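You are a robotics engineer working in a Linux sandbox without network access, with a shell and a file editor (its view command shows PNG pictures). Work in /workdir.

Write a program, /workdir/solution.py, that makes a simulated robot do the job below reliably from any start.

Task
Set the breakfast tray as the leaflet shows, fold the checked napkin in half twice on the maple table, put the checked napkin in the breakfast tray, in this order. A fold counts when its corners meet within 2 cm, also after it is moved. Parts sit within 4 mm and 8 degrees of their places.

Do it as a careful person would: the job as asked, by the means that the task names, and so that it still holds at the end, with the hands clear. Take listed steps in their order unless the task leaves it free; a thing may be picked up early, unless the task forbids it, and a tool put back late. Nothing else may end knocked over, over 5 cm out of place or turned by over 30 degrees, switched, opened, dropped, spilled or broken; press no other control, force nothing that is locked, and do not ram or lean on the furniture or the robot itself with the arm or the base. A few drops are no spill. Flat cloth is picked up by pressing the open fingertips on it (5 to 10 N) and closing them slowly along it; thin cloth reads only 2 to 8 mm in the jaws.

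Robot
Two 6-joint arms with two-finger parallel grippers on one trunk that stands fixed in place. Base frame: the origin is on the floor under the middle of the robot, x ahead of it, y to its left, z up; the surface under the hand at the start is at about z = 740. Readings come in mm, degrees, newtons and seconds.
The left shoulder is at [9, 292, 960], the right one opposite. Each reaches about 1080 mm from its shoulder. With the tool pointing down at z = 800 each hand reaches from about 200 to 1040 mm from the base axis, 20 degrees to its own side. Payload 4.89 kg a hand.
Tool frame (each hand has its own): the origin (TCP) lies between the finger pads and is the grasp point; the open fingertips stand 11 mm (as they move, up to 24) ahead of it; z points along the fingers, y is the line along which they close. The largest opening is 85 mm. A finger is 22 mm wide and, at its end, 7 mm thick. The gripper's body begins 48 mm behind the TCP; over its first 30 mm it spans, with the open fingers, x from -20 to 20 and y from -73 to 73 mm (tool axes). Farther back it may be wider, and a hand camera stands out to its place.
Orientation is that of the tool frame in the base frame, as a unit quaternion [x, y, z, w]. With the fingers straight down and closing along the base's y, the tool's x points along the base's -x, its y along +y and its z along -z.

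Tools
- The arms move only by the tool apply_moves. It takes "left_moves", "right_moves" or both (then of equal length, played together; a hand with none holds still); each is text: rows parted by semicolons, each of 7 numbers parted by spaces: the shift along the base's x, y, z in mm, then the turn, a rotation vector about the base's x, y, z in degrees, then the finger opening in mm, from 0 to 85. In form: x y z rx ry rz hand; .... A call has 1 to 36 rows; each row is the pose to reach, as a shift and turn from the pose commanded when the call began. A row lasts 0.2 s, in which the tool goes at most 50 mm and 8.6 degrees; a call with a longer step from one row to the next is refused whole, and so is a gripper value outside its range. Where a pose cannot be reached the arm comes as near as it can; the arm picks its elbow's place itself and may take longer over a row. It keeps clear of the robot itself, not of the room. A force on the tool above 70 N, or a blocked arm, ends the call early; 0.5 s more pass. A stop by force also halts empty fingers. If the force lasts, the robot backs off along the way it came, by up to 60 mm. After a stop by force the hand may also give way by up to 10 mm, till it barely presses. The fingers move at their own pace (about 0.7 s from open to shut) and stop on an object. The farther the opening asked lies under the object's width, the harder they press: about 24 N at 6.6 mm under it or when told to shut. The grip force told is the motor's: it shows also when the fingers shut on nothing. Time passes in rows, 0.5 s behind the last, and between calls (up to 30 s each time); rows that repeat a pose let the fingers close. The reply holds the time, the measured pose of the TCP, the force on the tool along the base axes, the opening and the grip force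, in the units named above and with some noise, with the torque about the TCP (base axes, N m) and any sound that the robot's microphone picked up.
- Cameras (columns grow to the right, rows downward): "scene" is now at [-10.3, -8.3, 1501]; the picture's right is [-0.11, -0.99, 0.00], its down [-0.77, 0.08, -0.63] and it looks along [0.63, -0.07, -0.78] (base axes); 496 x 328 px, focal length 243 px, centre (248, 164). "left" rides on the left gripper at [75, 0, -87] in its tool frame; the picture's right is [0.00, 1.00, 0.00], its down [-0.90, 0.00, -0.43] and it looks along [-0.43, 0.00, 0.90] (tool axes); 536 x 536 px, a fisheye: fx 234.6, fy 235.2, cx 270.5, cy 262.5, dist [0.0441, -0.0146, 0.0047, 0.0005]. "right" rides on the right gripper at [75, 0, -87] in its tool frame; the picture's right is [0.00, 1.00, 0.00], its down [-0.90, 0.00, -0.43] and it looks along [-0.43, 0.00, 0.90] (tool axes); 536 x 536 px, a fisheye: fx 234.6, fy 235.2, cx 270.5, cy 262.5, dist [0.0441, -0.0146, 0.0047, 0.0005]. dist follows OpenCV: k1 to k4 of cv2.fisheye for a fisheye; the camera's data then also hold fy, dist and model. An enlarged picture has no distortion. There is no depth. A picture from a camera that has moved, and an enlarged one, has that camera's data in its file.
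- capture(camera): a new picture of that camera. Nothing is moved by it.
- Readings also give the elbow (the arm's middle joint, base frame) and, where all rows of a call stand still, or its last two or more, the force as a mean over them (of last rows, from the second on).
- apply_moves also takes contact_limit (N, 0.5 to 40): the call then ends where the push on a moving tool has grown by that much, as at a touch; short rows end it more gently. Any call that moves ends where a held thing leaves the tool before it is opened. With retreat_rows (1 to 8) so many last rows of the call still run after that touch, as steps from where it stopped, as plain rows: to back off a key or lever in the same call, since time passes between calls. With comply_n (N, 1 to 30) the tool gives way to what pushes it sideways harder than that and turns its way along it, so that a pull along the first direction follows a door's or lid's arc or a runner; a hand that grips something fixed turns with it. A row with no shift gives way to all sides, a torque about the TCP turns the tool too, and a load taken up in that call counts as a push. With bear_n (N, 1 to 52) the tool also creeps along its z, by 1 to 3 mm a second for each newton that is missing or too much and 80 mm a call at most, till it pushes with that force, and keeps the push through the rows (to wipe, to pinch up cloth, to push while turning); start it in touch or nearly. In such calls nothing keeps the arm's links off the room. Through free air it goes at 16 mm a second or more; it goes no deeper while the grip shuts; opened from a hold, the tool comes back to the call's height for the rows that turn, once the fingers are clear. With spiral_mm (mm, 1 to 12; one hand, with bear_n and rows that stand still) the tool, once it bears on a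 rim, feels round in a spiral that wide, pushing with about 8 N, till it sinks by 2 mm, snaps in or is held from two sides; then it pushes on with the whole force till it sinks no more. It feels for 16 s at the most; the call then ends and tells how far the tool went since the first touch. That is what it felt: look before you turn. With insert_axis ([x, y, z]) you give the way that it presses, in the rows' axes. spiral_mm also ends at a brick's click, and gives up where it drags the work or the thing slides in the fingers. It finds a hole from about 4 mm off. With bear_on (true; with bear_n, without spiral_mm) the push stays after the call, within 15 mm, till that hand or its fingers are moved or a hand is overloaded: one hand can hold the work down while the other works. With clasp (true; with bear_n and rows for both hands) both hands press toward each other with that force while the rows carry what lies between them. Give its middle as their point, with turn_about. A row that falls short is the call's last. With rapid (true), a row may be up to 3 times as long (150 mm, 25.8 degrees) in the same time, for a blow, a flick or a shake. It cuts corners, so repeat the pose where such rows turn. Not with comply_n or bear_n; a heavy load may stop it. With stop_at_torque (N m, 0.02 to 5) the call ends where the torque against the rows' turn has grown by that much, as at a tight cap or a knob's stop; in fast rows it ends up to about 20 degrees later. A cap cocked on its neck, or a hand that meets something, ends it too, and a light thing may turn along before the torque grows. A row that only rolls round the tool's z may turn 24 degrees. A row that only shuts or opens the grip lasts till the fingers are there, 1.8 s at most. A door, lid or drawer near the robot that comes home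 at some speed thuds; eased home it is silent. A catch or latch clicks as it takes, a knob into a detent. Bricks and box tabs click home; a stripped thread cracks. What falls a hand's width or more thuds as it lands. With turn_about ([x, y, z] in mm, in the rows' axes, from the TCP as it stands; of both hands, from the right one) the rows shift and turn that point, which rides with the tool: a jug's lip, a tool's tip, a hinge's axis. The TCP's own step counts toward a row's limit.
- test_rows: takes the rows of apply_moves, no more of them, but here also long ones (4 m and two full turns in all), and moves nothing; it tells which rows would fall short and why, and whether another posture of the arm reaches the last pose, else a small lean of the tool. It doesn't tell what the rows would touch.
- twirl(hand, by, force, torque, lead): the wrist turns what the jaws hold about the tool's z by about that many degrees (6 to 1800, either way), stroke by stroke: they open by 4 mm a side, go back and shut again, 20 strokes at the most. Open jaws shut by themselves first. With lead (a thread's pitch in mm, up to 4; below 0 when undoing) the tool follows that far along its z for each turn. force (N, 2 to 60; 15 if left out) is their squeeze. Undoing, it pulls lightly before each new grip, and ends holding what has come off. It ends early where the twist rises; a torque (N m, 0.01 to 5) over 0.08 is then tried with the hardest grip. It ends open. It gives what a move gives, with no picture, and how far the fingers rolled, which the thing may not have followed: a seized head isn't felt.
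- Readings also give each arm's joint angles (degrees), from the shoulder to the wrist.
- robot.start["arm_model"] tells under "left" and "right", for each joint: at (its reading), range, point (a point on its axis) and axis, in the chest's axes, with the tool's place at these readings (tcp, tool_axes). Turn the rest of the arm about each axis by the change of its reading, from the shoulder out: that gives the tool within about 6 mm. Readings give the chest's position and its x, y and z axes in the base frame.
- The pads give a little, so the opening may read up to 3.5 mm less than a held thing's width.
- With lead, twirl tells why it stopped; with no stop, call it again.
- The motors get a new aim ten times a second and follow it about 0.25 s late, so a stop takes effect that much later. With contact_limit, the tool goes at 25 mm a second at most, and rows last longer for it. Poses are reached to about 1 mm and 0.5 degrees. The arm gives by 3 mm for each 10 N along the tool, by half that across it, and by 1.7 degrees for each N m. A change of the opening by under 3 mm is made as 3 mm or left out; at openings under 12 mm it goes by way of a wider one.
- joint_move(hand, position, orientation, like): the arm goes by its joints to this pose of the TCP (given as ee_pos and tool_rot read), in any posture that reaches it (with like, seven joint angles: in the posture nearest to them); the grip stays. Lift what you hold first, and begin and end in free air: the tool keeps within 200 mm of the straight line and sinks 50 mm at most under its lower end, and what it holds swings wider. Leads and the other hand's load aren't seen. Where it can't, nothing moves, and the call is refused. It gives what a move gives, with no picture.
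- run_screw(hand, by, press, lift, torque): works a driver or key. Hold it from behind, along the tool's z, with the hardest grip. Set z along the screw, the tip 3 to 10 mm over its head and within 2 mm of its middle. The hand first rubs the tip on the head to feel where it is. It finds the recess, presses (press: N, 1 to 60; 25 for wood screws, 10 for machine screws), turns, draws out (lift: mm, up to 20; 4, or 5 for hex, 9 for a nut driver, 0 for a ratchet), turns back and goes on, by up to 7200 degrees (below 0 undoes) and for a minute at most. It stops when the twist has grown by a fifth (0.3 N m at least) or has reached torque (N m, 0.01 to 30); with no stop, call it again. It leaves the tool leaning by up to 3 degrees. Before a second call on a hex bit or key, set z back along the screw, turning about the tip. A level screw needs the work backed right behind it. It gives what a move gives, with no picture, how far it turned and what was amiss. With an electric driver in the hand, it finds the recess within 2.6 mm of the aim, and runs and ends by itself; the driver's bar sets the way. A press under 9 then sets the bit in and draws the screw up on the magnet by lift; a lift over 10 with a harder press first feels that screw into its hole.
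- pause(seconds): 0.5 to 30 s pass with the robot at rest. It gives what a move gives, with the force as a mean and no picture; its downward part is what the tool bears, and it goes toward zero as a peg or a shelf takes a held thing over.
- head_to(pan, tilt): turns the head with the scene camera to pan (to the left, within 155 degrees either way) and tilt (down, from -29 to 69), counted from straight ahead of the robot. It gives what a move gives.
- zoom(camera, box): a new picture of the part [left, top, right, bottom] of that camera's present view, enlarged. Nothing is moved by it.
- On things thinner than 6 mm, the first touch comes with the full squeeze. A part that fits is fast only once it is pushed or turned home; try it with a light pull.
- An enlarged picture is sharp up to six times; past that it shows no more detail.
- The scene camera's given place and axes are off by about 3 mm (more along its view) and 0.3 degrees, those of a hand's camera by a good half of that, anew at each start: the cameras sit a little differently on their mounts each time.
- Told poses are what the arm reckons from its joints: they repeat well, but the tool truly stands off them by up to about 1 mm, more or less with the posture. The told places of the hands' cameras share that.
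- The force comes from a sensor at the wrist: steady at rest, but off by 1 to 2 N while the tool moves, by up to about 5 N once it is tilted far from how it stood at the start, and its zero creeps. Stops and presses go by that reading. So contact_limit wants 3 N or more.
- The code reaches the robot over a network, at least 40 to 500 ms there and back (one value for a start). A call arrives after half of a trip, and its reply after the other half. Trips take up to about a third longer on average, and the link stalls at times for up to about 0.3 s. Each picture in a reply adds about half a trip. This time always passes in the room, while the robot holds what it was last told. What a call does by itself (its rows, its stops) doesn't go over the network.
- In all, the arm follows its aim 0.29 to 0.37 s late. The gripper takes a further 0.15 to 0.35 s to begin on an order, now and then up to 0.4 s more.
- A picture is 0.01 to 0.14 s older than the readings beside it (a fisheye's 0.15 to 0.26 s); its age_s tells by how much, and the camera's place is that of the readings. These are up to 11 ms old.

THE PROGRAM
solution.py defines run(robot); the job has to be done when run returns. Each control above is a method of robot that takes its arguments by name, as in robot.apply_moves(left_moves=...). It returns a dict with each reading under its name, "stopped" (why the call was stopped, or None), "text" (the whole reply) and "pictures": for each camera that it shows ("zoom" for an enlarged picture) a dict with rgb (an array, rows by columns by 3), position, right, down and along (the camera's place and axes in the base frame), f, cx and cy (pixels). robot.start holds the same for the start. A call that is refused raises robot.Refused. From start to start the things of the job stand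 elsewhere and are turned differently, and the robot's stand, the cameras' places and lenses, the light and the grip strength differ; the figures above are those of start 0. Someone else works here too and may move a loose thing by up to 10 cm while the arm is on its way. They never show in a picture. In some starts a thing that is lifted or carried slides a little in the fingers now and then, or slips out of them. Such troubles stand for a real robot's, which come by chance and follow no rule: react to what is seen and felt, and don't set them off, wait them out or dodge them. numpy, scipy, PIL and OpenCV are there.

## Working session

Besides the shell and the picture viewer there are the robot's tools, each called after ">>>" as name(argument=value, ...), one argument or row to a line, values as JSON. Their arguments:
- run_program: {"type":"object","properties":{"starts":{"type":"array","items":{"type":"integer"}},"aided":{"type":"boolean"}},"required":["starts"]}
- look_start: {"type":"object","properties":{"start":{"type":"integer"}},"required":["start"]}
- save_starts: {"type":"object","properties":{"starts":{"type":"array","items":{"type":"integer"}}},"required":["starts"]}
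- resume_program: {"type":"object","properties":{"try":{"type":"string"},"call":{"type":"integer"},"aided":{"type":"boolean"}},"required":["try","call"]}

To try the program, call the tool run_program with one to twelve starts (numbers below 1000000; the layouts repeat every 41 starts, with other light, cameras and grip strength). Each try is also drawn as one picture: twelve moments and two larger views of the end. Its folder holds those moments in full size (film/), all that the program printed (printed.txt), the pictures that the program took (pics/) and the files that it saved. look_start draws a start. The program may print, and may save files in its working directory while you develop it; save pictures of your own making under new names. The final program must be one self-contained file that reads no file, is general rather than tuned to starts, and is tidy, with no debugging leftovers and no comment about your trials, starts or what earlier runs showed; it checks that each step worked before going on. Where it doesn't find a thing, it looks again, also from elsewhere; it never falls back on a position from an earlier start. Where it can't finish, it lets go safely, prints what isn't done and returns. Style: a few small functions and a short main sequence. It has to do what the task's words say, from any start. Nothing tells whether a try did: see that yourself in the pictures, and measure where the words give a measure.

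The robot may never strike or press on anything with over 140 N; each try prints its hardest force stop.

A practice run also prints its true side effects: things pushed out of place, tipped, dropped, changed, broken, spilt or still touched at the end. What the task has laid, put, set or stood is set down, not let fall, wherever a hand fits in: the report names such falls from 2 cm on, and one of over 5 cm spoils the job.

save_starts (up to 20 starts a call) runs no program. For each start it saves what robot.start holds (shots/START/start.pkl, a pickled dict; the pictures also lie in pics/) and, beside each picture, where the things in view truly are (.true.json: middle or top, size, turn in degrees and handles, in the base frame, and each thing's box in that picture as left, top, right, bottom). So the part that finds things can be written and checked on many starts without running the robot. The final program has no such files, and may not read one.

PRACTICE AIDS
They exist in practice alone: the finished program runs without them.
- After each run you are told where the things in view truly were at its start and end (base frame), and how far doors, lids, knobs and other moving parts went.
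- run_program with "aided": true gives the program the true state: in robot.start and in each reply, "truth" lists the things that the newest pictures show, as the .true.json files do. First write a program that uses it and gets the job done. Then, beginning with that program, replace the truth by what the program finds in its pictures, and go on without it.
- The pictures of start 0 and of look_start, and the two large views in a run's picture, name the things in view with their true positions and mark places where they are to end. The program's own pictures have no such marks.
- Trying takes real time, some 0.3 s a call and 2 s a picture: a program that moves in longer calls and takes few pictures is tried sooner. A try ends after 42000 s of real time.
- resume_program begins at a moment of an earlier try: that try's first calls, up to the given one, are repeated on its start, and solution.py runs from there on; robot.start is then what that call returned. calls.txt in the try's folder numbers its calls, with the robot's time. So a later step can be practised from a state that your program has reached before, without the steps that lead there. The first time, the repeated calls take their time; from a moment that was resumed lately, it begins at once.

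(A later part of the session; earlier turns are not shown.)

```bash
cd /workdir; cat dev/hooks.py dev/clothlog.py dev/e12.py dev/mk.sh dev/views.py dev/brief.py dev/dbg.py
```

```text
import pickle, time, builtins
LOG = []; T0 = time.time(); TRUTH = {}
def print(*a, **k):
    with open('log.txt', 'a') as f: builtins.print(*a, **k, file=f)
class Spy:
    def __init__(s, robot): s._r = robot; s.start = robot.start; s.Refused = robot.Refused; s.calls = 0; s.keep(robot.start); s.npics = 0
    def resumed(s):
        s.start = dict(s._r.start); s.start['pictures'] = {c: s.capture(camera=c)['pictures'][c] for c in ('left', 'right', 'scene')}; return s
    def keep(s, r):
        if r.get('pictures') and r.get('truth') is not None: s.latest = r['truth']
        for t in r.get('truth') or []: TRUTH[t['name'] + ('_top' if 'top' in t else '')] = t
    def __getattr__(s, name):
        def call(**kw):
            r = getattr(s._r, name)(**kw); s.calls += 1; s.keep(r); s.npics += name in ('zoom', 'capture')
            if name == 'apply_moves' and r['stopped'] and 'contact_limit' not in kw: print(f' [STOP call {s.calls}: {str(r["stopped"])[:70]}]', end='')
            if name == 'test_rows' and 'fall short' in r['text']: print(' [short:', r['text'][:110].replace('hand would fall short', '').replace('\n', ' '), ']', end='')
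            return r
        return call
def note(rig, tag, **kw):
    N = TRUTH.get('checked napkin')
    LOG.append(dict(tag=tag, call=rig.robot.calls, npics=rig.robot.npics, t=rig.reply['time_s'], N=N, pose={h: rig.pose(h) for h in HANDS}, w={h: rig.width(h) for h in HANDS}, **kw))
    pickle.dump(LOG, open('log.pkl', 'wb')); return N
def snap_tips(rig, hand, tag):
    rig.zoom(hand, rig.position(hand)[:2], 60, rig.position(hand)[2] - 20); note(rig, tag, hand=hand)
_see = see_cloth; VIEWS = []
def see_cloth(pictures, centre, half, **kw):
    c = _see(pictures, centre, half, **kw)
    name = f'v{len(VIEWS):02d}.png'; VIEWS.append(name)
    cv2.imwrite(name, draw(c, TRUTH.get('checked napkin'), name=name[:3], top=c.top if c else Top(pictures, centre, half, **kw))[:, :, ::-1])
    return c
def gaps(N):
    C = np.array(N['own_corners']); return [round(dist(C[i], C[j])) for i, j in ((0, 1), (1, 2), (2, 3), (3, 0), (0, 2), (1, 3))]
def true_bench():
    tb, b = TRUTH['maple table_top']['top'], TRUTH['breakfast tray']; g = TRUTH.get('grey side tray', dict(centre=[tb[0] + 15, tb[1] + 228], yaw=-90))
    return Bench(np.array([tb[0] - 400, tb[1]]), Tray(np.array(b['centre'][:2]), b['yaw']), Tray(np.array(g['centre'][:2]), g['yaw'], (280, 330)))
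def stage(rig, tag, **kw):
    N = note(rig, tag, view=len(VIEWS) - 1, **kw); print(f'\n{tag} v{len(VIEWS) - 1} call {rig.robot.calls} t {rig.reply["time_s"]:.0f} real {time.time() - T0:.0f} open {N["lies_open"]} top {N["top_z"] - 740:.0f}', gaps(N), end=''); return N

def report(rig, tag, xy, half):
    cloth = look_down(rig, xy, half); N = stage(rig, tag)
    if cloth: C, stray = cloth.box(); print(' box', [round(dist(C[k].tip, C[k - 1].tip)) for k in range(2)], f'stray {stray:.0f} z', (np.array(N['own_corners'])[:, 2] - 740).round().astype(int).tolist(), end='')
    return cloth
def spy(name, after, before=None):
    f = globals()[name]
    def g(*a, **k):
        if before: before(*a, **k)
        r = f(*a, **k); after(r, *a, **k); return r
    globals()[name] = g
def rel(origin): return (np.array(TRUTH['checked napkin']['own_corners']) - [*origin, 740]).round().astype(int).tolist()
def widths(rig): return [rig.width(h) for h in HANDS]
def _look(r, rig, xy, half=230):
    stage(rig, 'look' if half > 200 else 'check')
    if r and half <= 200: C, stray = r.box(); print(' box', [round(dist(C[k].tip, C[k - 1].tip)) for k in range(2)], f'stray {stray:.0f}', rel(np.mean(TRUTH['checked napkin']['own_corners'], 0)[:2]), end='')
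spy('look_down', _look)
spy('pinch', lambda r, rig, ways, *a: print(' pinch', [rig.width(h) for h in ways], end=''))
spy('hoist', lambda r, rig, lane, hold, turn: print(f' hold {hold.span:.0f}>{r:.0f}/{hold.taut:.0f} c{hold.corners} turn {hold.turn:.0f}/{turn:.0f} w', widths(rig), end=''))
spy('trail_out', lambda r, rig, lane, hand, side: print(' trail', hand, end=''))
spy('trailing_corners', lambda r, rig, lane, span: (stage(rig, 'half'), print(' seen', r and [(c - lane).round().tolist() for c in r], 'true', rel(lane), end='')))
spy('fold_over', lambda r, rig, corners, span, slide: print(' FOLD', slide, end=''))
spy('take_corner', lambda r, rig, tip, edge: (rig.zoom('scene', rig.position('right')[:2], 130, 940), note(rig, 'hang'), print(f' edge {edge - TRUTH["maple table_top"]["top"][0]:.0f} lifted', rig.width('right'), gaps(TRUTH['checked napkin']), end='')))
spy('stow', lambda r, rig, bench, corners: print(' STOWED', r, 'off', (np.array(TRUTH['checked napkin']['centre'][:2]) - bench.tray.middle).round(), end=''))
spy('shake_out', lambda *a: None, lambda *a: print(' SHAKE', end=''))
class Enough(Exception): pass
def find_napkin(rig, bench):
    if rig.reply['time_s'] > 400: raise Enough
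    rig.capture('scene'); xy = np.array(TRUTH['checked napkin']['centre'][:2])
    cloth = look_down(rig, bench.lane + (130, 0), 250) if dist(xy, bench.lane + (130, 0)) < 170 else look_down(rig, xy, 201)
    if cloth is None: raise Enough
    return cloth
_fold_over = fold_over
def fold_over(rig, corners, span, slide): return _fold_over(rig, corners, span, slide or VARIANT[0])
VARIANT = [0]
def run(robot):
    rig = Rig(Spy(robot)); seed = int(abs(rig.position('left')[0] * 10)); VARIANT[0] = 8 * (seed % 2)
    rig.travel(**{h: pose(PARK[h], HIGH, 0, 0, 0, 85) for h in HANDS}); robot.head_to(pan=-10, tilt=50); rig.capture('scene')
    bench = true_bench()
    try:
        lift_by_tip(rig, bench.lane, tips(find_napkin(rig, bench), bench))
        while rig.reply['time_s'] < 330: fold_and_stow(rig, bench); VARIANT[0] = 8 - VARIANT[0]
    except (Enough, Trouble) as e: print('\nEND', repr(e))
#!/bin/sh
# usage: mk.sh extra files...
cd /workdir; cat src/[a-e]_*.py dev/dbg.py dev/hooks.py "$@" > solution.py; python -m py_compile solution.py
import sys; sys.path.insert(0,'dev')
from util import *
# usage: views.py RUNNO size cols tags(comma) [starts...]  : the top views of those stages, a row a start ('+' before the tags: no row breaks)
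no,S,cols,tags=sys.argv[1],int(sys.argv[2]),int(sys.argv[3]),sys.argv[4]; only=sys.argv[5:]; ims=[]
for d in runs(no):
    s=d.split('start')[1]
    if only and s not in only or not os.path.exists(d+'/log.pkl'): continue
    row=[label(cv2.resize(cv2.imread(f"{d}/v{l['view']:02d}.png")[:,:,::-1],(S,S),interpolation=cv2.INTER_AREA),f"     {s} {l['tag']}") for l in pickle.load(open(d+'/log.pkl','rb')) if l['tag'] in tags.strip('+').split(',') and 'view' in l]
    ims+=row+[np.zeros((S,S,3),np.uint8)]*(-len(row)%cols if tags[0]!='+' else 0)
save(ims,cols)
import sys,re; sys.path.insert(0,'dev')
from util import runs
for d in runs(sys.argv[1]):
    s=d.split('start')[1]
    if sys.argv[2:] and s not in sys.argv[2:]: continue
    t=open(d+'/log.txt').read(); print('==',s, 'real', re.findall(r'real (\d+)',t)[-1:])
    for l in t.strip().split('\n'):
        l=re.sub(r' call \d+| real \d+| top \d+| true \[\[.*?\]\]|np.float64','',l); l=re.sub(r'\[short:.*? \]','[short]',l); l=re.sub(r'\[STOP call (\d+): stopped in row \d+ (\(\w)[^)]*\)?: (.{12})[^\]]*\]',r'[STOP \1 \3]',l)
        if l.startswith('look'): l=re.sub(r'open (\S+) \[[^\]]*\]',r'\1',l)[5:]
        elif l.startswith('half'): l='  half'+re.sub(r'^half.*?\]','',l)
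        else: l=re.sub(r' open \S+','',l); l=re.sub(r' \[\[.*?\]\]','',l)
        print(l.replace(', ',',').replace('.0,',',').replace('.0]',']')[:190])


def draw(c, N=None, pts=(), name='', top=None):
    top = top or c.top
    im = top.rgb.astype(np.uint8).copy()
    px = lambda q: tuple(int(round(v)) for v in ((np.asarray(q[:2]) - top.origin) / top.scale)[::-1])
    if c is not None:
        cv2.drawContours(im, cv2.findContours(c.mask.astype(np.uint8), 0, 1)[0], -1, (0, 0, 255), 1)
        for h in c.hems:
            cv2.line(im, px(h.start), px(h.end), (0, 200, 0), 2)
            for q in (h.first_corner, h.last_corner):
                if q is not None: cv2.circle(im, px(q.tip), 7, (255, 0, 255), 2)
    for q in (N['own_corners'] if N else []): cv2.circle(im, px(q), 3, (255, 0, 0), -1)
    for q in pts: cv2.drawMarker(im, px(q), (0, 0, 0), 0, 14, 2)
    im = im[::-1, ::-1].copy(); cv2.putText(im, name, (3, 18), 0, 0.6, (0, 0, 255), 2); return im
```

```bash
cd /workdir; python dev/brief.py 017; ls runs; ls runs/017* | head -60
```

```text
== 0 real ['3717']
v0 t 6 0.2 pinch [6] trail right
v1 t 31 0.4 pinch [6.8,3.2] hold 153>153/153 c1 turn 116/-64 w [2.8,2]
v2 t 58 0.44 pinch [3.6,2] hold 210>218/249 c1 turn 2/2 w [2,2]
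v3 t 85 0.58 pinch [2,2] hold 259>263/263 c2 turn -3/-3 w [2,2]
  half seen [[35,136],[38,-155]] FOLD 21.0
check v6 t 114 [290,9,290,5,288,292] box [297,146] stray 5 [short] pinch [4.4,5.2] hold 116>116/116 c2 turn -90/90 w [4,2.4]
v7 t 142 0.34 SHAKE pinch [4.4] trail right
v8 t 166 0.35 pinch [4.8,4.4] hold 109>109/109 c1 turn 66/66 w [2,2]
v9 t 193 0.4 pinch [2,8.4] hold 176>263/263 c2 turn -15/-15 w [2,8.4]
  half seen [[33,131],[48,-155]] FOLD 21.0
check v12 t 227 [16,292,13,286,284,294] box [295,143] stray 6 pinch [6,1.6] pinch [5.6] hold 113>113/113 c2 turn -87/-87 w [0,2] trail right
v13 t 271 0.52 SHAKE pinch [3.6] trail right
v14 t 296 0.43 pinch [2,2] hold 126>126/126 c1 turn -53/-53 w [2,2]
v15 t 322 0.49 pinch [2,3.6] hold 166>263/263 c2 turn -3/-3 w [2,2]
  half seen [[33,146],[25,-129]]
v18 t 353 0.64 pinch [2,2] hold 260>263/263 c2 turn 1/1 w [2,2]
  half seen [[41,123],[54,-168]] FOLD 21.0
check v21 t 383 [19,296,10,285,294,287] box [308,132] stray 11
v22 t 385 0.47 SHAKE pinch [3.2] trail right
END Enough()
== 1 real ['4160']
v0 t 6 0.22 pinch [2.3] trail right
v1 t 32 0.47 pinch [2.3,2.1] hold 149>153/249 c1 turn -29/-29 w [2.1,2.1]
v2 t 61 0.42 pinch [1.6,1.6] hold 143>157/263 c2 turn 78/78 w [1.2,1.6]
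v3 t 91 0.42 pinch [2.1,1.6] hold 159>159/263 c2 turn 1/1 w [2.1,1.6]
v4 t 119 0.49 [short] [short] pinch [2.1,1.6] hold 138>138/138 c1 turn 2/2 w [2.1,1.6]
v5 t 146 0.45 [short] [short] [short] pinch [3.7,1.6] hold 151>151/151 c1 turn -97/83 w [2.1,1.6]
v6 t 174 0.32 pinch [6.9,1.6] hold 122>125/249 c1 turn -60/-60 w [3.9,1.6]
v7 t 204 0.41 SHAKE pinch [4.8] trail right
v8 t 230 0.29 pinch [6,5.5] hold 167>240/249 c0 turn -1/-1 w [1.6,2.3]
v9 t 260 0.37 pinch [2.1,4.8] hold 222>249/249 c0 turn 5/5 w [2.1,2.8]
v10 t 289 0.31 pinch [2.8] trail right
v11 t 318 0.29 pinch [2.1,2.1] hold 94>94/94 c0 turn -0/-0 w [1.6,2.1] [STOP: stopped in row 2 (left hand): the arm was blocked (hand on the other a]
v12 t 345 0.53 pinch [2.1,2.1] hold 223>249/249 c1 turn 19/19 w [2.1,2.1]
v13 t 374 0.56 pinch [2.1,3.9] hold 256>263/263 c2 turn 4/4 w [2.1,2.1]
  half seen [[46,146],[44,-146]] FOLD 21.0
check v16 t 405 [39,269,25,273,296,245] box [292,133] stray 3
END Enough()
== 2 real ['3897']
v0 t 6 0.21 pinch [6.4] trail right
v1 t 33 0.23 pinch [6.4,6] hold 161>195/249 c1 turn 17/17 w [2.8,2]
v2 t 63 0.22 pinch [2.4] trail right
v3 t 90 0.4 pinch [2,2.4] hold 174>210/249 c1 turn -9/-9 w [2,2.4]
v4 t 120 0.41 pinch [6.8,2] [STOP: stopped in row 4 (left hand): the held thing left the tool; the comman] hold 144>249/249 c1 turn -8/-8 w [0,2] trail right
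v5 t 153 0.34 pinch [6.4,5.2] hold 131>249/249 c1 turn 110/-70 w [2.8,2]
v6 t 187 0.27 pinch [6.8] trail right
v7 t 213 0.32 SHAKE pinch [2] trail right
v8 t 239 0.48 pinch [2,2] hold 159>249/249 c1 turn -145/35 w [2,2]
v9 t 271 0.55 pinch [2,2] hold 253>263/263 c2 turn -6/-6 w [2,2]
  half seen [[32,140],[33,-142]] FOLD 21.0
check v12 t 303 [8,287,7,288,294,281] box [296,145] stray 5 pinch [2.4,2] pinch [3.2] hold 115>115/115 c2 turn -90/-90 w [2.4,2.8]
  half seen [[21,34],[35,-97]]
v15 t 344 0.34 SHAKE pinch [0] pinch [7.2] [STOP: stopped in row 4 (right hand): the held thing left the tool; the comma] trail right
v16 t 383 0.33 [short] [short] pinch [2,2.8] hold 104>102/249 c0 turn 10/10 w [2,2.8]
END Enough()
== 3 real ['3688']
v0 t 7 0.25 pinch [3] trail right
v1 t 36 0.44 pinch [5.2,1.9] hold 177>177/177 c1 turn 44/44 w [1.9,1.9]
v2 t 68 0.61 pinch [1.9,1.9] hold 257>263/263 c2 turn -4/-4 w [1.9,1.9]
  half seen [[40,149],[37,-137]] FOLD 21.0
check v5 t 104 [2,283,5,287,284,286] box [297,142] stray 6 [short] pinch [3.7,3.7] hold 112>112/112 c2 turn -91/89 w [3.7,3.7]
v6 t 137 0.35 SHAKE pinch [4.1] trail right
v7 t 166 0.34 pinch [1.5,4.4] [STOP: stopped in row 4 (left hand): the held thing left the tool; the comman] hold 108>249/249 c1 turn -66/-66 w [0,2.2] trail right
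v8 t 206 0.45 pinch [3.3,4.8] hold 227>235/249 c1 turn -21/-21 w [1.9,4.8]
v9 t 239 0.42 pinch [4.1,8.9] hold 246>249/249 c1 turn -8/-8 w [1.9,3.3]
v10 t 270 0.35 pinch [4.8,8.9] hold 254>249/249 c0 turn -5/-5 w [4.8,8.5]
v11 t 301 0.3 pinch [4.1,11.5] hold 99>99/99 c0 turn 9/9 w [3.7,11.5]
v12 t 332 0.28 pinch [4.8,2.2] hold 213>230/249 c1 turn -6/-6 w [2.2,2.2]
v13 t 364 0.31 SHAKE pinch [4.8] trail right
v14 t 394 0.52 pinch [4.4,1.9] hold 221>232/263 c2 turn -31/-31 w [1.9,1.9]
END Enough()
== 7 real ['4117']
v0 t 6 0.25 pinch [2.3] trail right
v1 t 33 0.46 pinch [6.8,2.1] [STOP: stopped in row 4 (left hand): the held thing left the tool; the comman] hold 202>263/263 c2 turn -29/-29 w [0,2.1] trail right
v2 t 66 0.51 pinch [1.6,2.1] hold 239>249/249 c1 turn 139/-41 w [1.6,2.1]
v3 t 92 0.46 pinch [6,2.1] hold 237>263/263 c2 turn -16/-16 w [3.1,2.1]
  half seen None
v6 t 119 0.37 pinch [6.5,1.6] hold 160>169/249 c1 turn -12/-12 w [2.9,1.3]
v7 t 149 0.34 pinch [0,6] pinch [0] pinch [8.3] [STOP: stopped in row 4 (left hand): the held thing left the tool; the comman] hold 160>160/160 c1 turn 34/34 w [0,2.3] trail right
v8 t 204 0.32 pinch [2.1,6.5] hold 237>249/249 c1 turn 8/8 w [2.1,2.1]
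v9 t 231 0.31 SHAKE pinch [6] trail right
v10 t 256 0.44 pinch [2.1,4.7] hold 174>173/263 c2 turn 110/-70 w [2.1,2.3]
v11 t 287 0.49 pinch [2.3,2.3] hold 180>183/249 c1 turn -3/-3 w [2.3,2.3]
v12 t 314 0.45 pinch [2.1,2.1] hold 141>141/141 c0 turn -2/-2 w [2.1,2.1]
v13 t 340 0.49 pinch [2.9,2.3] hold 194>197/263 c2 turn -4/-4 w [2.9,2.3]
v14 t 367 0.47 pinch [2.1,2.3] hold 180>180/180 c1 turn -0/-0 w [2.1,2.3]
v15 t 393 0.49 pinch [2.9,2.1] hold 197>195/263 c2 turn -6/-6 w [2.9,2.1]
END Enough()
== 9 real ['3780']
v0 t 7 0.29 pinch [1.7] trail right
v1 t 39 0.45 pinch [2,2] hold 195>229/263 c2 turn -53/-53 w [2,2]
v2 t 74 0.63 pinch [2,2.3] hold 234>237/249 c1 turn 3/3 w [2,2.3]
v3 t 108 0.59 pinch [2,2] hold 258>263/263 c2 turn 6/6 w [2,2]
  half seen [[30,140],[26,-147]] FOLD 21.0
check v6 t 145 [3,289,3,292,291,290] box [293,145] stray 3 [short] pinch [3.5,3.2] hold 115>115/115 c2 turn -91/89 w [3.5,3.2]
v7 t 180 0.32 SHAKE pinch [2] trail right
v8 t 210 0.37 [short] [short] pinch [2.9,2.9] hold 136>249/249 c1 turn -59/-59 w [2,2]
v9 t 249 0.5 pinch [2,4.9] hold 132>179/249 c1 turn 22/22 w [2,2.3]
v10 t 285 0.57 pinch [2,2] hold 259>263/263 c2 turn 5/5 w [2,2]
  half seen [[43,134],[47,-154]] FOLD 21.0
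check v13 t 321 [3,289,9,285,288,286] box [295,145] stray 5 pinch [4.3,3.2] hold 115>115/115 c2 turn -90/-90 w [4.1,1.7]
  half seen [[3,69],[22,-75]] FOLD 0
check v16 t 360 [35,41,19,31,23,28] box [150,158] stray 12
v17 t 365 0.27 SHAKE pinch [2.3] trail right
v18 t 396 0.34 pinch [2,1.7] hold 156>249/249 c1 turn 60/60 w [2,1.7]
END Enough()
== 12 real ['4096']
v0 t 7 0.22 pinch [1.6] trail right
v1 t 35 0.42 pinch [4.3,1.9] hold 193>212/263 c2 turn 18/18 w [1.9,1.9]
v2 t 63 0.62 pinch [1.9,1.9] hold 256>263/263 c2 turn 0/0 w [1.9,1.9]
  half seen [[42,133],[38,-147]]
v5 t 90 0.64 pinch [1.9,1.9] hold 255>263/263 c2 turn 2/2 w [1.9,1.9]
  half seen [[37,146],[33,-143]] FOLD 21.0
check v8 t 121 [288,9,292,11,290,290] box [296,145] stray 4 pinch [1.9,5.1] hold 115>115/115 c2 turn -90/-90 w [1.9,4.9]
  half seen [[32,74],[31,-70]] FOLD 0
check v11 t 154 [16,4,21,3,20,17] box [147,148] stray 7
check v12 t 171 [34,4,33,6,37,30] box [159,132] stray 9 STOWED False off [-351.  356.]
v13 t 174 0.26 SHAKE pinch [4.3] trail right
v14 t 199 0.29 pinch [0.3,8.4] pinch [0] pinch [4.9] [STOP: stopped in row 4 (left hand): the held thing left the tool; the comman] hold 92>92/92 c1 turn -32/-32 w [0,2.4] trail right
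v15 t 255 0.25 pinch [10,4.9] hold 114>114/114 c1 turn 60/60 w [9.7,2.4]
v16 t 283 0.25 pinch [5.7] trail right
v17 t 309 0.42 pinch [1.9,4.9] hold 240>249/249 c1 turn 174/-6 w [1.9,4.3]
v18 t 335 0.28 pinch [4.3] trail right
v19 t 361 0.43 pinch [6.5,1.9] hold 93>93/93 c1 turn 131/-49 w [1.6,1.9]
v20 t 388 0.49 SHAKE pinch [5.7] trail right
END Enough()
== 19 real ['4019']
v0 t 6 0.23 pinch [0] pinch [0] pinch [0]
v1 t 44 0.26 SHAKE pinch [0.5] pinch [4.3] trail right
v2 t 82 0.37 pinch [6,1.9] [STOP: stopped in row 4 (left hand): the held thing left the tool; the comman] hold 118>118/118 c1 turn -124/56 w [0,2.4] trail right
v3 t 114 0.41 pinch [4.1,4.3] hold 175>249/249 c1 turn -149/31 w [1.9,1.7]
v4 t 143 0.36 pinch [4.1] trail right
v5 t 169 0.35 pinch [3.6,6.5] hold 211>222/249 c0 turn 3/3 w [3.1,2.9]
v6 t 196 0.35 pinch [7.7] trail right
v7 t 224 0.41 pinch [2.9] trail right
v8 t 249 0.37 SHAKE pinch [7.7] trail right
v9 t 275 0.37 pinch [3.1,7.7] hold 157>157/157 c0 turn 11/11 w [2.9,2.9]
v10 t 300 0.32 pinch [4.1] trail right
v11 t 325 0.37 pinch [6.5,3.1] [STOP: stopped in row 4 (left hand): the held thing left the tool; the comman] hold 144>144/144 c0 turn 15/15 w [0,3.1] trail right
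v12 t 358 0.36 pinch [2.9] trail right
v13 t 384 0.35 pinch [3.1] trail right
END Enough()
== 21 real ['3947']
v0 t 6 0.2 pinch [2] trail right
v1 t 32 0.51 pinch [4.1,2] hold 188>188/188 c1 turn 46/46 w [2.4,2]
v2 t 59 0.63 pinch [2.4,2] hold 260>263/263 c2 turn -3/-3 w [2.4,2]
  half seen [[39,136],[39,-154]] FOLD 21.0
check v5 t 88 [2,290,6,287,291,286] box [292,140] stray 5 [short] pinch [4.4,3.7] hold 110>110/110 c2 turn -91/89 w [2.4,3.1]
v6 t 116 0.33 SHAKE pinch [1.7] trail right
v7 t 140 0.34 pinch [8.8,2] hold 206>249/249 c0 turn -141/39 w [2,2]
v8 t 169 0.31 pinch [2.4] trail right
v9 t 195 0.35 pinch [7.5,4.8] hold 204>220/249 c0 turn -172/8 w [2,4.4]
v10 t 223 0.3 pinch [4.1] trail right
v11 t 251 0.34 pinch [4.1,3.1] hold 202>202/202 c0 turn 8/8 w [4.1,3.1]
v12 t 277 0.28 pinch [4.4] trail right
v13 t 302 0.31 SHAKE pinch [2.7] trail right
v14 t 329 0.45 pinch [3.7,2] hold 149>149/149 c0 turn -153/27 w [3.7,2]
v15 t 356 0.39 pinch [2.4,2] hold 124>198/249 c1 turn 5/5 w [2.4,2]
v16 t 386 0.52 pinch [2.4,2] hold 246>263/263 c2 turn 7/7 w [2.4,2]
  half seen None
END Enough()
== 24 real ['4011']
v0 t 7 0.21 pinch [2.5] trail right
v1 t 35 0.44 pinch [2.5,5.3] [STOP: stopped in row 4 (right hand): the held thing left the tool; the comma] hold 174>249/249 c1 turn -16/-16 w [2.5,0] trail left
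v2 t 72 0.38 pinch [5.9,4.7] hold 215>249/249 c0 turn 16/16 w [2.5,1.9]
v3 t 103 0.39 pinch [2.8,3.1] hold 170>183/249 c1 turn 133/-47 w [1.9,2.8]
v4 t 136 0.38 pinch [2.5,4] hold 150>147/249 c1 turn 15/15 w [1.9,1.9]
v5 t 168 0.22 pinch [10.8,3.7] hold 156>154/249 c0 turn 3/3 w [10.5,3.1]
v6 t 199 0.25 pinch [2.5,7.1] hold 160>172/249 c1 turn -5/-5 w [2.5,5.9]
v7 t 230 0.28 SHAKE pinch [4.3] trail right
v8 t 259 0.31 pinch [1.9] trail right
v9 t 287 0.66 pinch [3.1,1.9] hold 197>197/197 c0 turn 125/-55 w [1.9,1.9]
v10 t 316 0.59 pinch [1.9,1.9] hold 258>263/263 c2 turn -1/-1 w [1.9,1.9]
  half seen [[27,144],[29,-145]] FOLD 21.0
check v13 t 350 [7,292,7,294,295,291] box [291,144] stray 5 pinch [3.1,4.7] hold 114>114/114 c2 turn -89/-89 w [2.8,4.3]
  half seen [[18,59],[28,-82]] FOLD 0
check v16 t 386 [8,35,16,31,39,31] box [148,161] stray 8
v17 t 390 0.28 SHAKE pinch [6.8] trail right
END Enough()
== 28 real ['3853']
v0 t 8 0.22 pinch [6.5] trail right
v1 t 39 0.3 pinch [1.6,1.9] hold 146>240/249 c0 turn -7/-7 w [1.6,1.9]
v2 t 78 0.35 pinch [1.6,2.8] hold 234>249/249 c0 turn 7/7 w [1.6,2.8]
v3 t 113 0.36 pinch [7.8] trail right
v4 t 145 0.46 pinch [1.9,1.9] hold 246>249/249 c0 turn -180/0 w [1.9,1.9]
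v5 t 178 0.34 pinch [1.9,1.6] hold 174>249/249 c0 turn 19/19 w [1.6,1.6]
v6 t 215 0.38 pinch [1.9,2.5] hold 174>216/249 c1 turn -2/-2 w [1.9,2.5]
v7 t 250 0.27 SHAKE pinch [3.7] trail right
v8 t 283 0.34 pinch [1.6] trail right
v9 t 315 0.4 pinch [1.9,1.9] hold 127>127/127 c0 turn -17/-17 w [1.9,1.9]
v10 t 348 0.61 pinch [1.9,1.6] hold 252>263/263 c2 turn 1/1 w [1.9,1.6]
  half seen [[35,128],[57,-156]] FOLD 21.0
check v13 t 387 [7,283,12,292,289,286] box [291,139] stray 7
v14 t 393 0.47 SHAKE pinch [1.9] trail right
END Enough()
== 33 real ['3462']
v0 t 7 0.24 pinch [6] [STOP: stopped in row 5 (right hand): the held thing left the tool; the comma] trail right
v1 t 35 0.24 SHAKE pinch [7.5] trail right
v2 t 63 0.4 pinch [2.5,2] hold 154>249/249 c1 turn 78/78 w [2,2]
v3 t 99 0.33 pinch [2,2] hold 201>263/263 c2 turn 12/12 w [2,2]
  half seen [[75,97],[123,-171]]
v6 t 132 0.5 pinch [2,2] hold 258>263/263 c2 turn 8/8 w [2,2]
  half seen [[40,152],[35,-136]] FOLD 21.0
check v9 t 164 [28,293,8,289,294,289] box [298,135] stray 5
v10 t 168 0.47 SHAKE pinch [10.8] trail right
v11 t 199 0.38 pinch [2,2] hold 217>263/263 c2 turn -169/11 w [2,2]
v12 t 230 0.36 pinch [6,4.5] hold 183>263/263 c2 turn -22/-22 w [2.5,2]
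  half seen None
v15 t 263 0.38 pinch [4,6.5] hold 233>239/249 c0 turn -1/-1 w [3.5,3.2]
v16 t 294 0.33 [STOP: stopped in row 2 (right hand): the held thing left the tool; the comma] pinch [42] trail right
v17 t 320 0.35 pinch [4.8] trail right
v18 t 348 0.4 pinch [4.8,2] hold 212>225/249 c1 turn 15/15 w [2,1.5]
v19 t 380 0.33 SHAKE pinch [2.5] trail right
END Enough()
003_start0
003_start1
003_start4
004_start0
005_start0
005_start11
005_start2
005_start3
005_start4
005_start9
006_start11
006_start13
006_start2
006_start20
006_start23
006_start29
006_start3
006_start4
006_start6
006_start9
007_start0
007_start1
007_start11
007_start13
007_start15
007_start17
007_start20
007_start3
007_start4
007_start6
007_start7
007_start9
008_start1
009_start1
009_start12
009_start17
009_start19
009_start23
009_start25
009_start28
009_start3
009_start30
009_start38
009_start6
009_start7
010_start10
010_start14
010_start15
010_start19
010_start2
010_start21
010_start24
010_start28
010_start31
010_start4
010_start5
010_start7
011_start2
012_start5
013_start5
014_start14
015_start14
016_start14
017_start0
017_start1
017_start12
017_start19
017_start2
017_start21
017_start24
017_start28
017_start3
017_start33
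017_start7
017_start9
runs/017_start0:
calls.txt
film
film.png
log.pkl
log.txt
pics
printed.txt
solution.py
v00.png
v01.png
v02.png
v03.png
v04.png
v05.png
v06.png
v07.png
v08.png
v09.png
v10.png
v11.png
v12.png
v13.png
v14.png
v15.png
v16.png
v17.png
v18.png
v19.png
v20.png
v21.png
v22.png

runs/017_start1:
calls.txt
film
film.png
log.pkl
log.txt
pics
printed.txt
solution.py
v00.png
v01.png
v02.png
v03.png
v04.png
v05.png
v06.png
v07.png
v08.png
v09.png
v10.png
v11.png
v12.png
v13.png
v14.png
v15.png
v16.png
```

```bash
cd /workdir; python dev/views.py 017 250 8 look 0 1 7 && cp view/a.png view/b.png; python dev/views.py 017 300 6 +half,check 9 12 24 2; grep -h -o "\[short:[^]]*\]" runs/017_start{0,3,9,21}/log.txt | head -20
```

```text
[short: left : row 2, 3, 4 (row 2: joint 6 at its end (1 is at the shoulder); short by 21.0 mm an ]
[short: left : row 2, 3, 4 (row 2: joint 6 at its end (1 is at the shoulder); short by 17.0 mm an ]
[short: left : row 2, 3, 4 (row 2: joint 6 at its end (1 is at the shoulder); short by 21.0 mm an ]
[short: right : row 2, 3 (row 2: joint 6 at its end (1 is at the shoulder); short by 12.0 mm and  ]
[short: left : row 3, 4 (row 3: joint 6 at its end (1 is at the shoulder); short by 12.0 mm and 4 ]
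[short: left : row 2, 3, 4 (row 2: joint 6 at its end (1 is at the shoulder); short by 22.0 mm an ]
```

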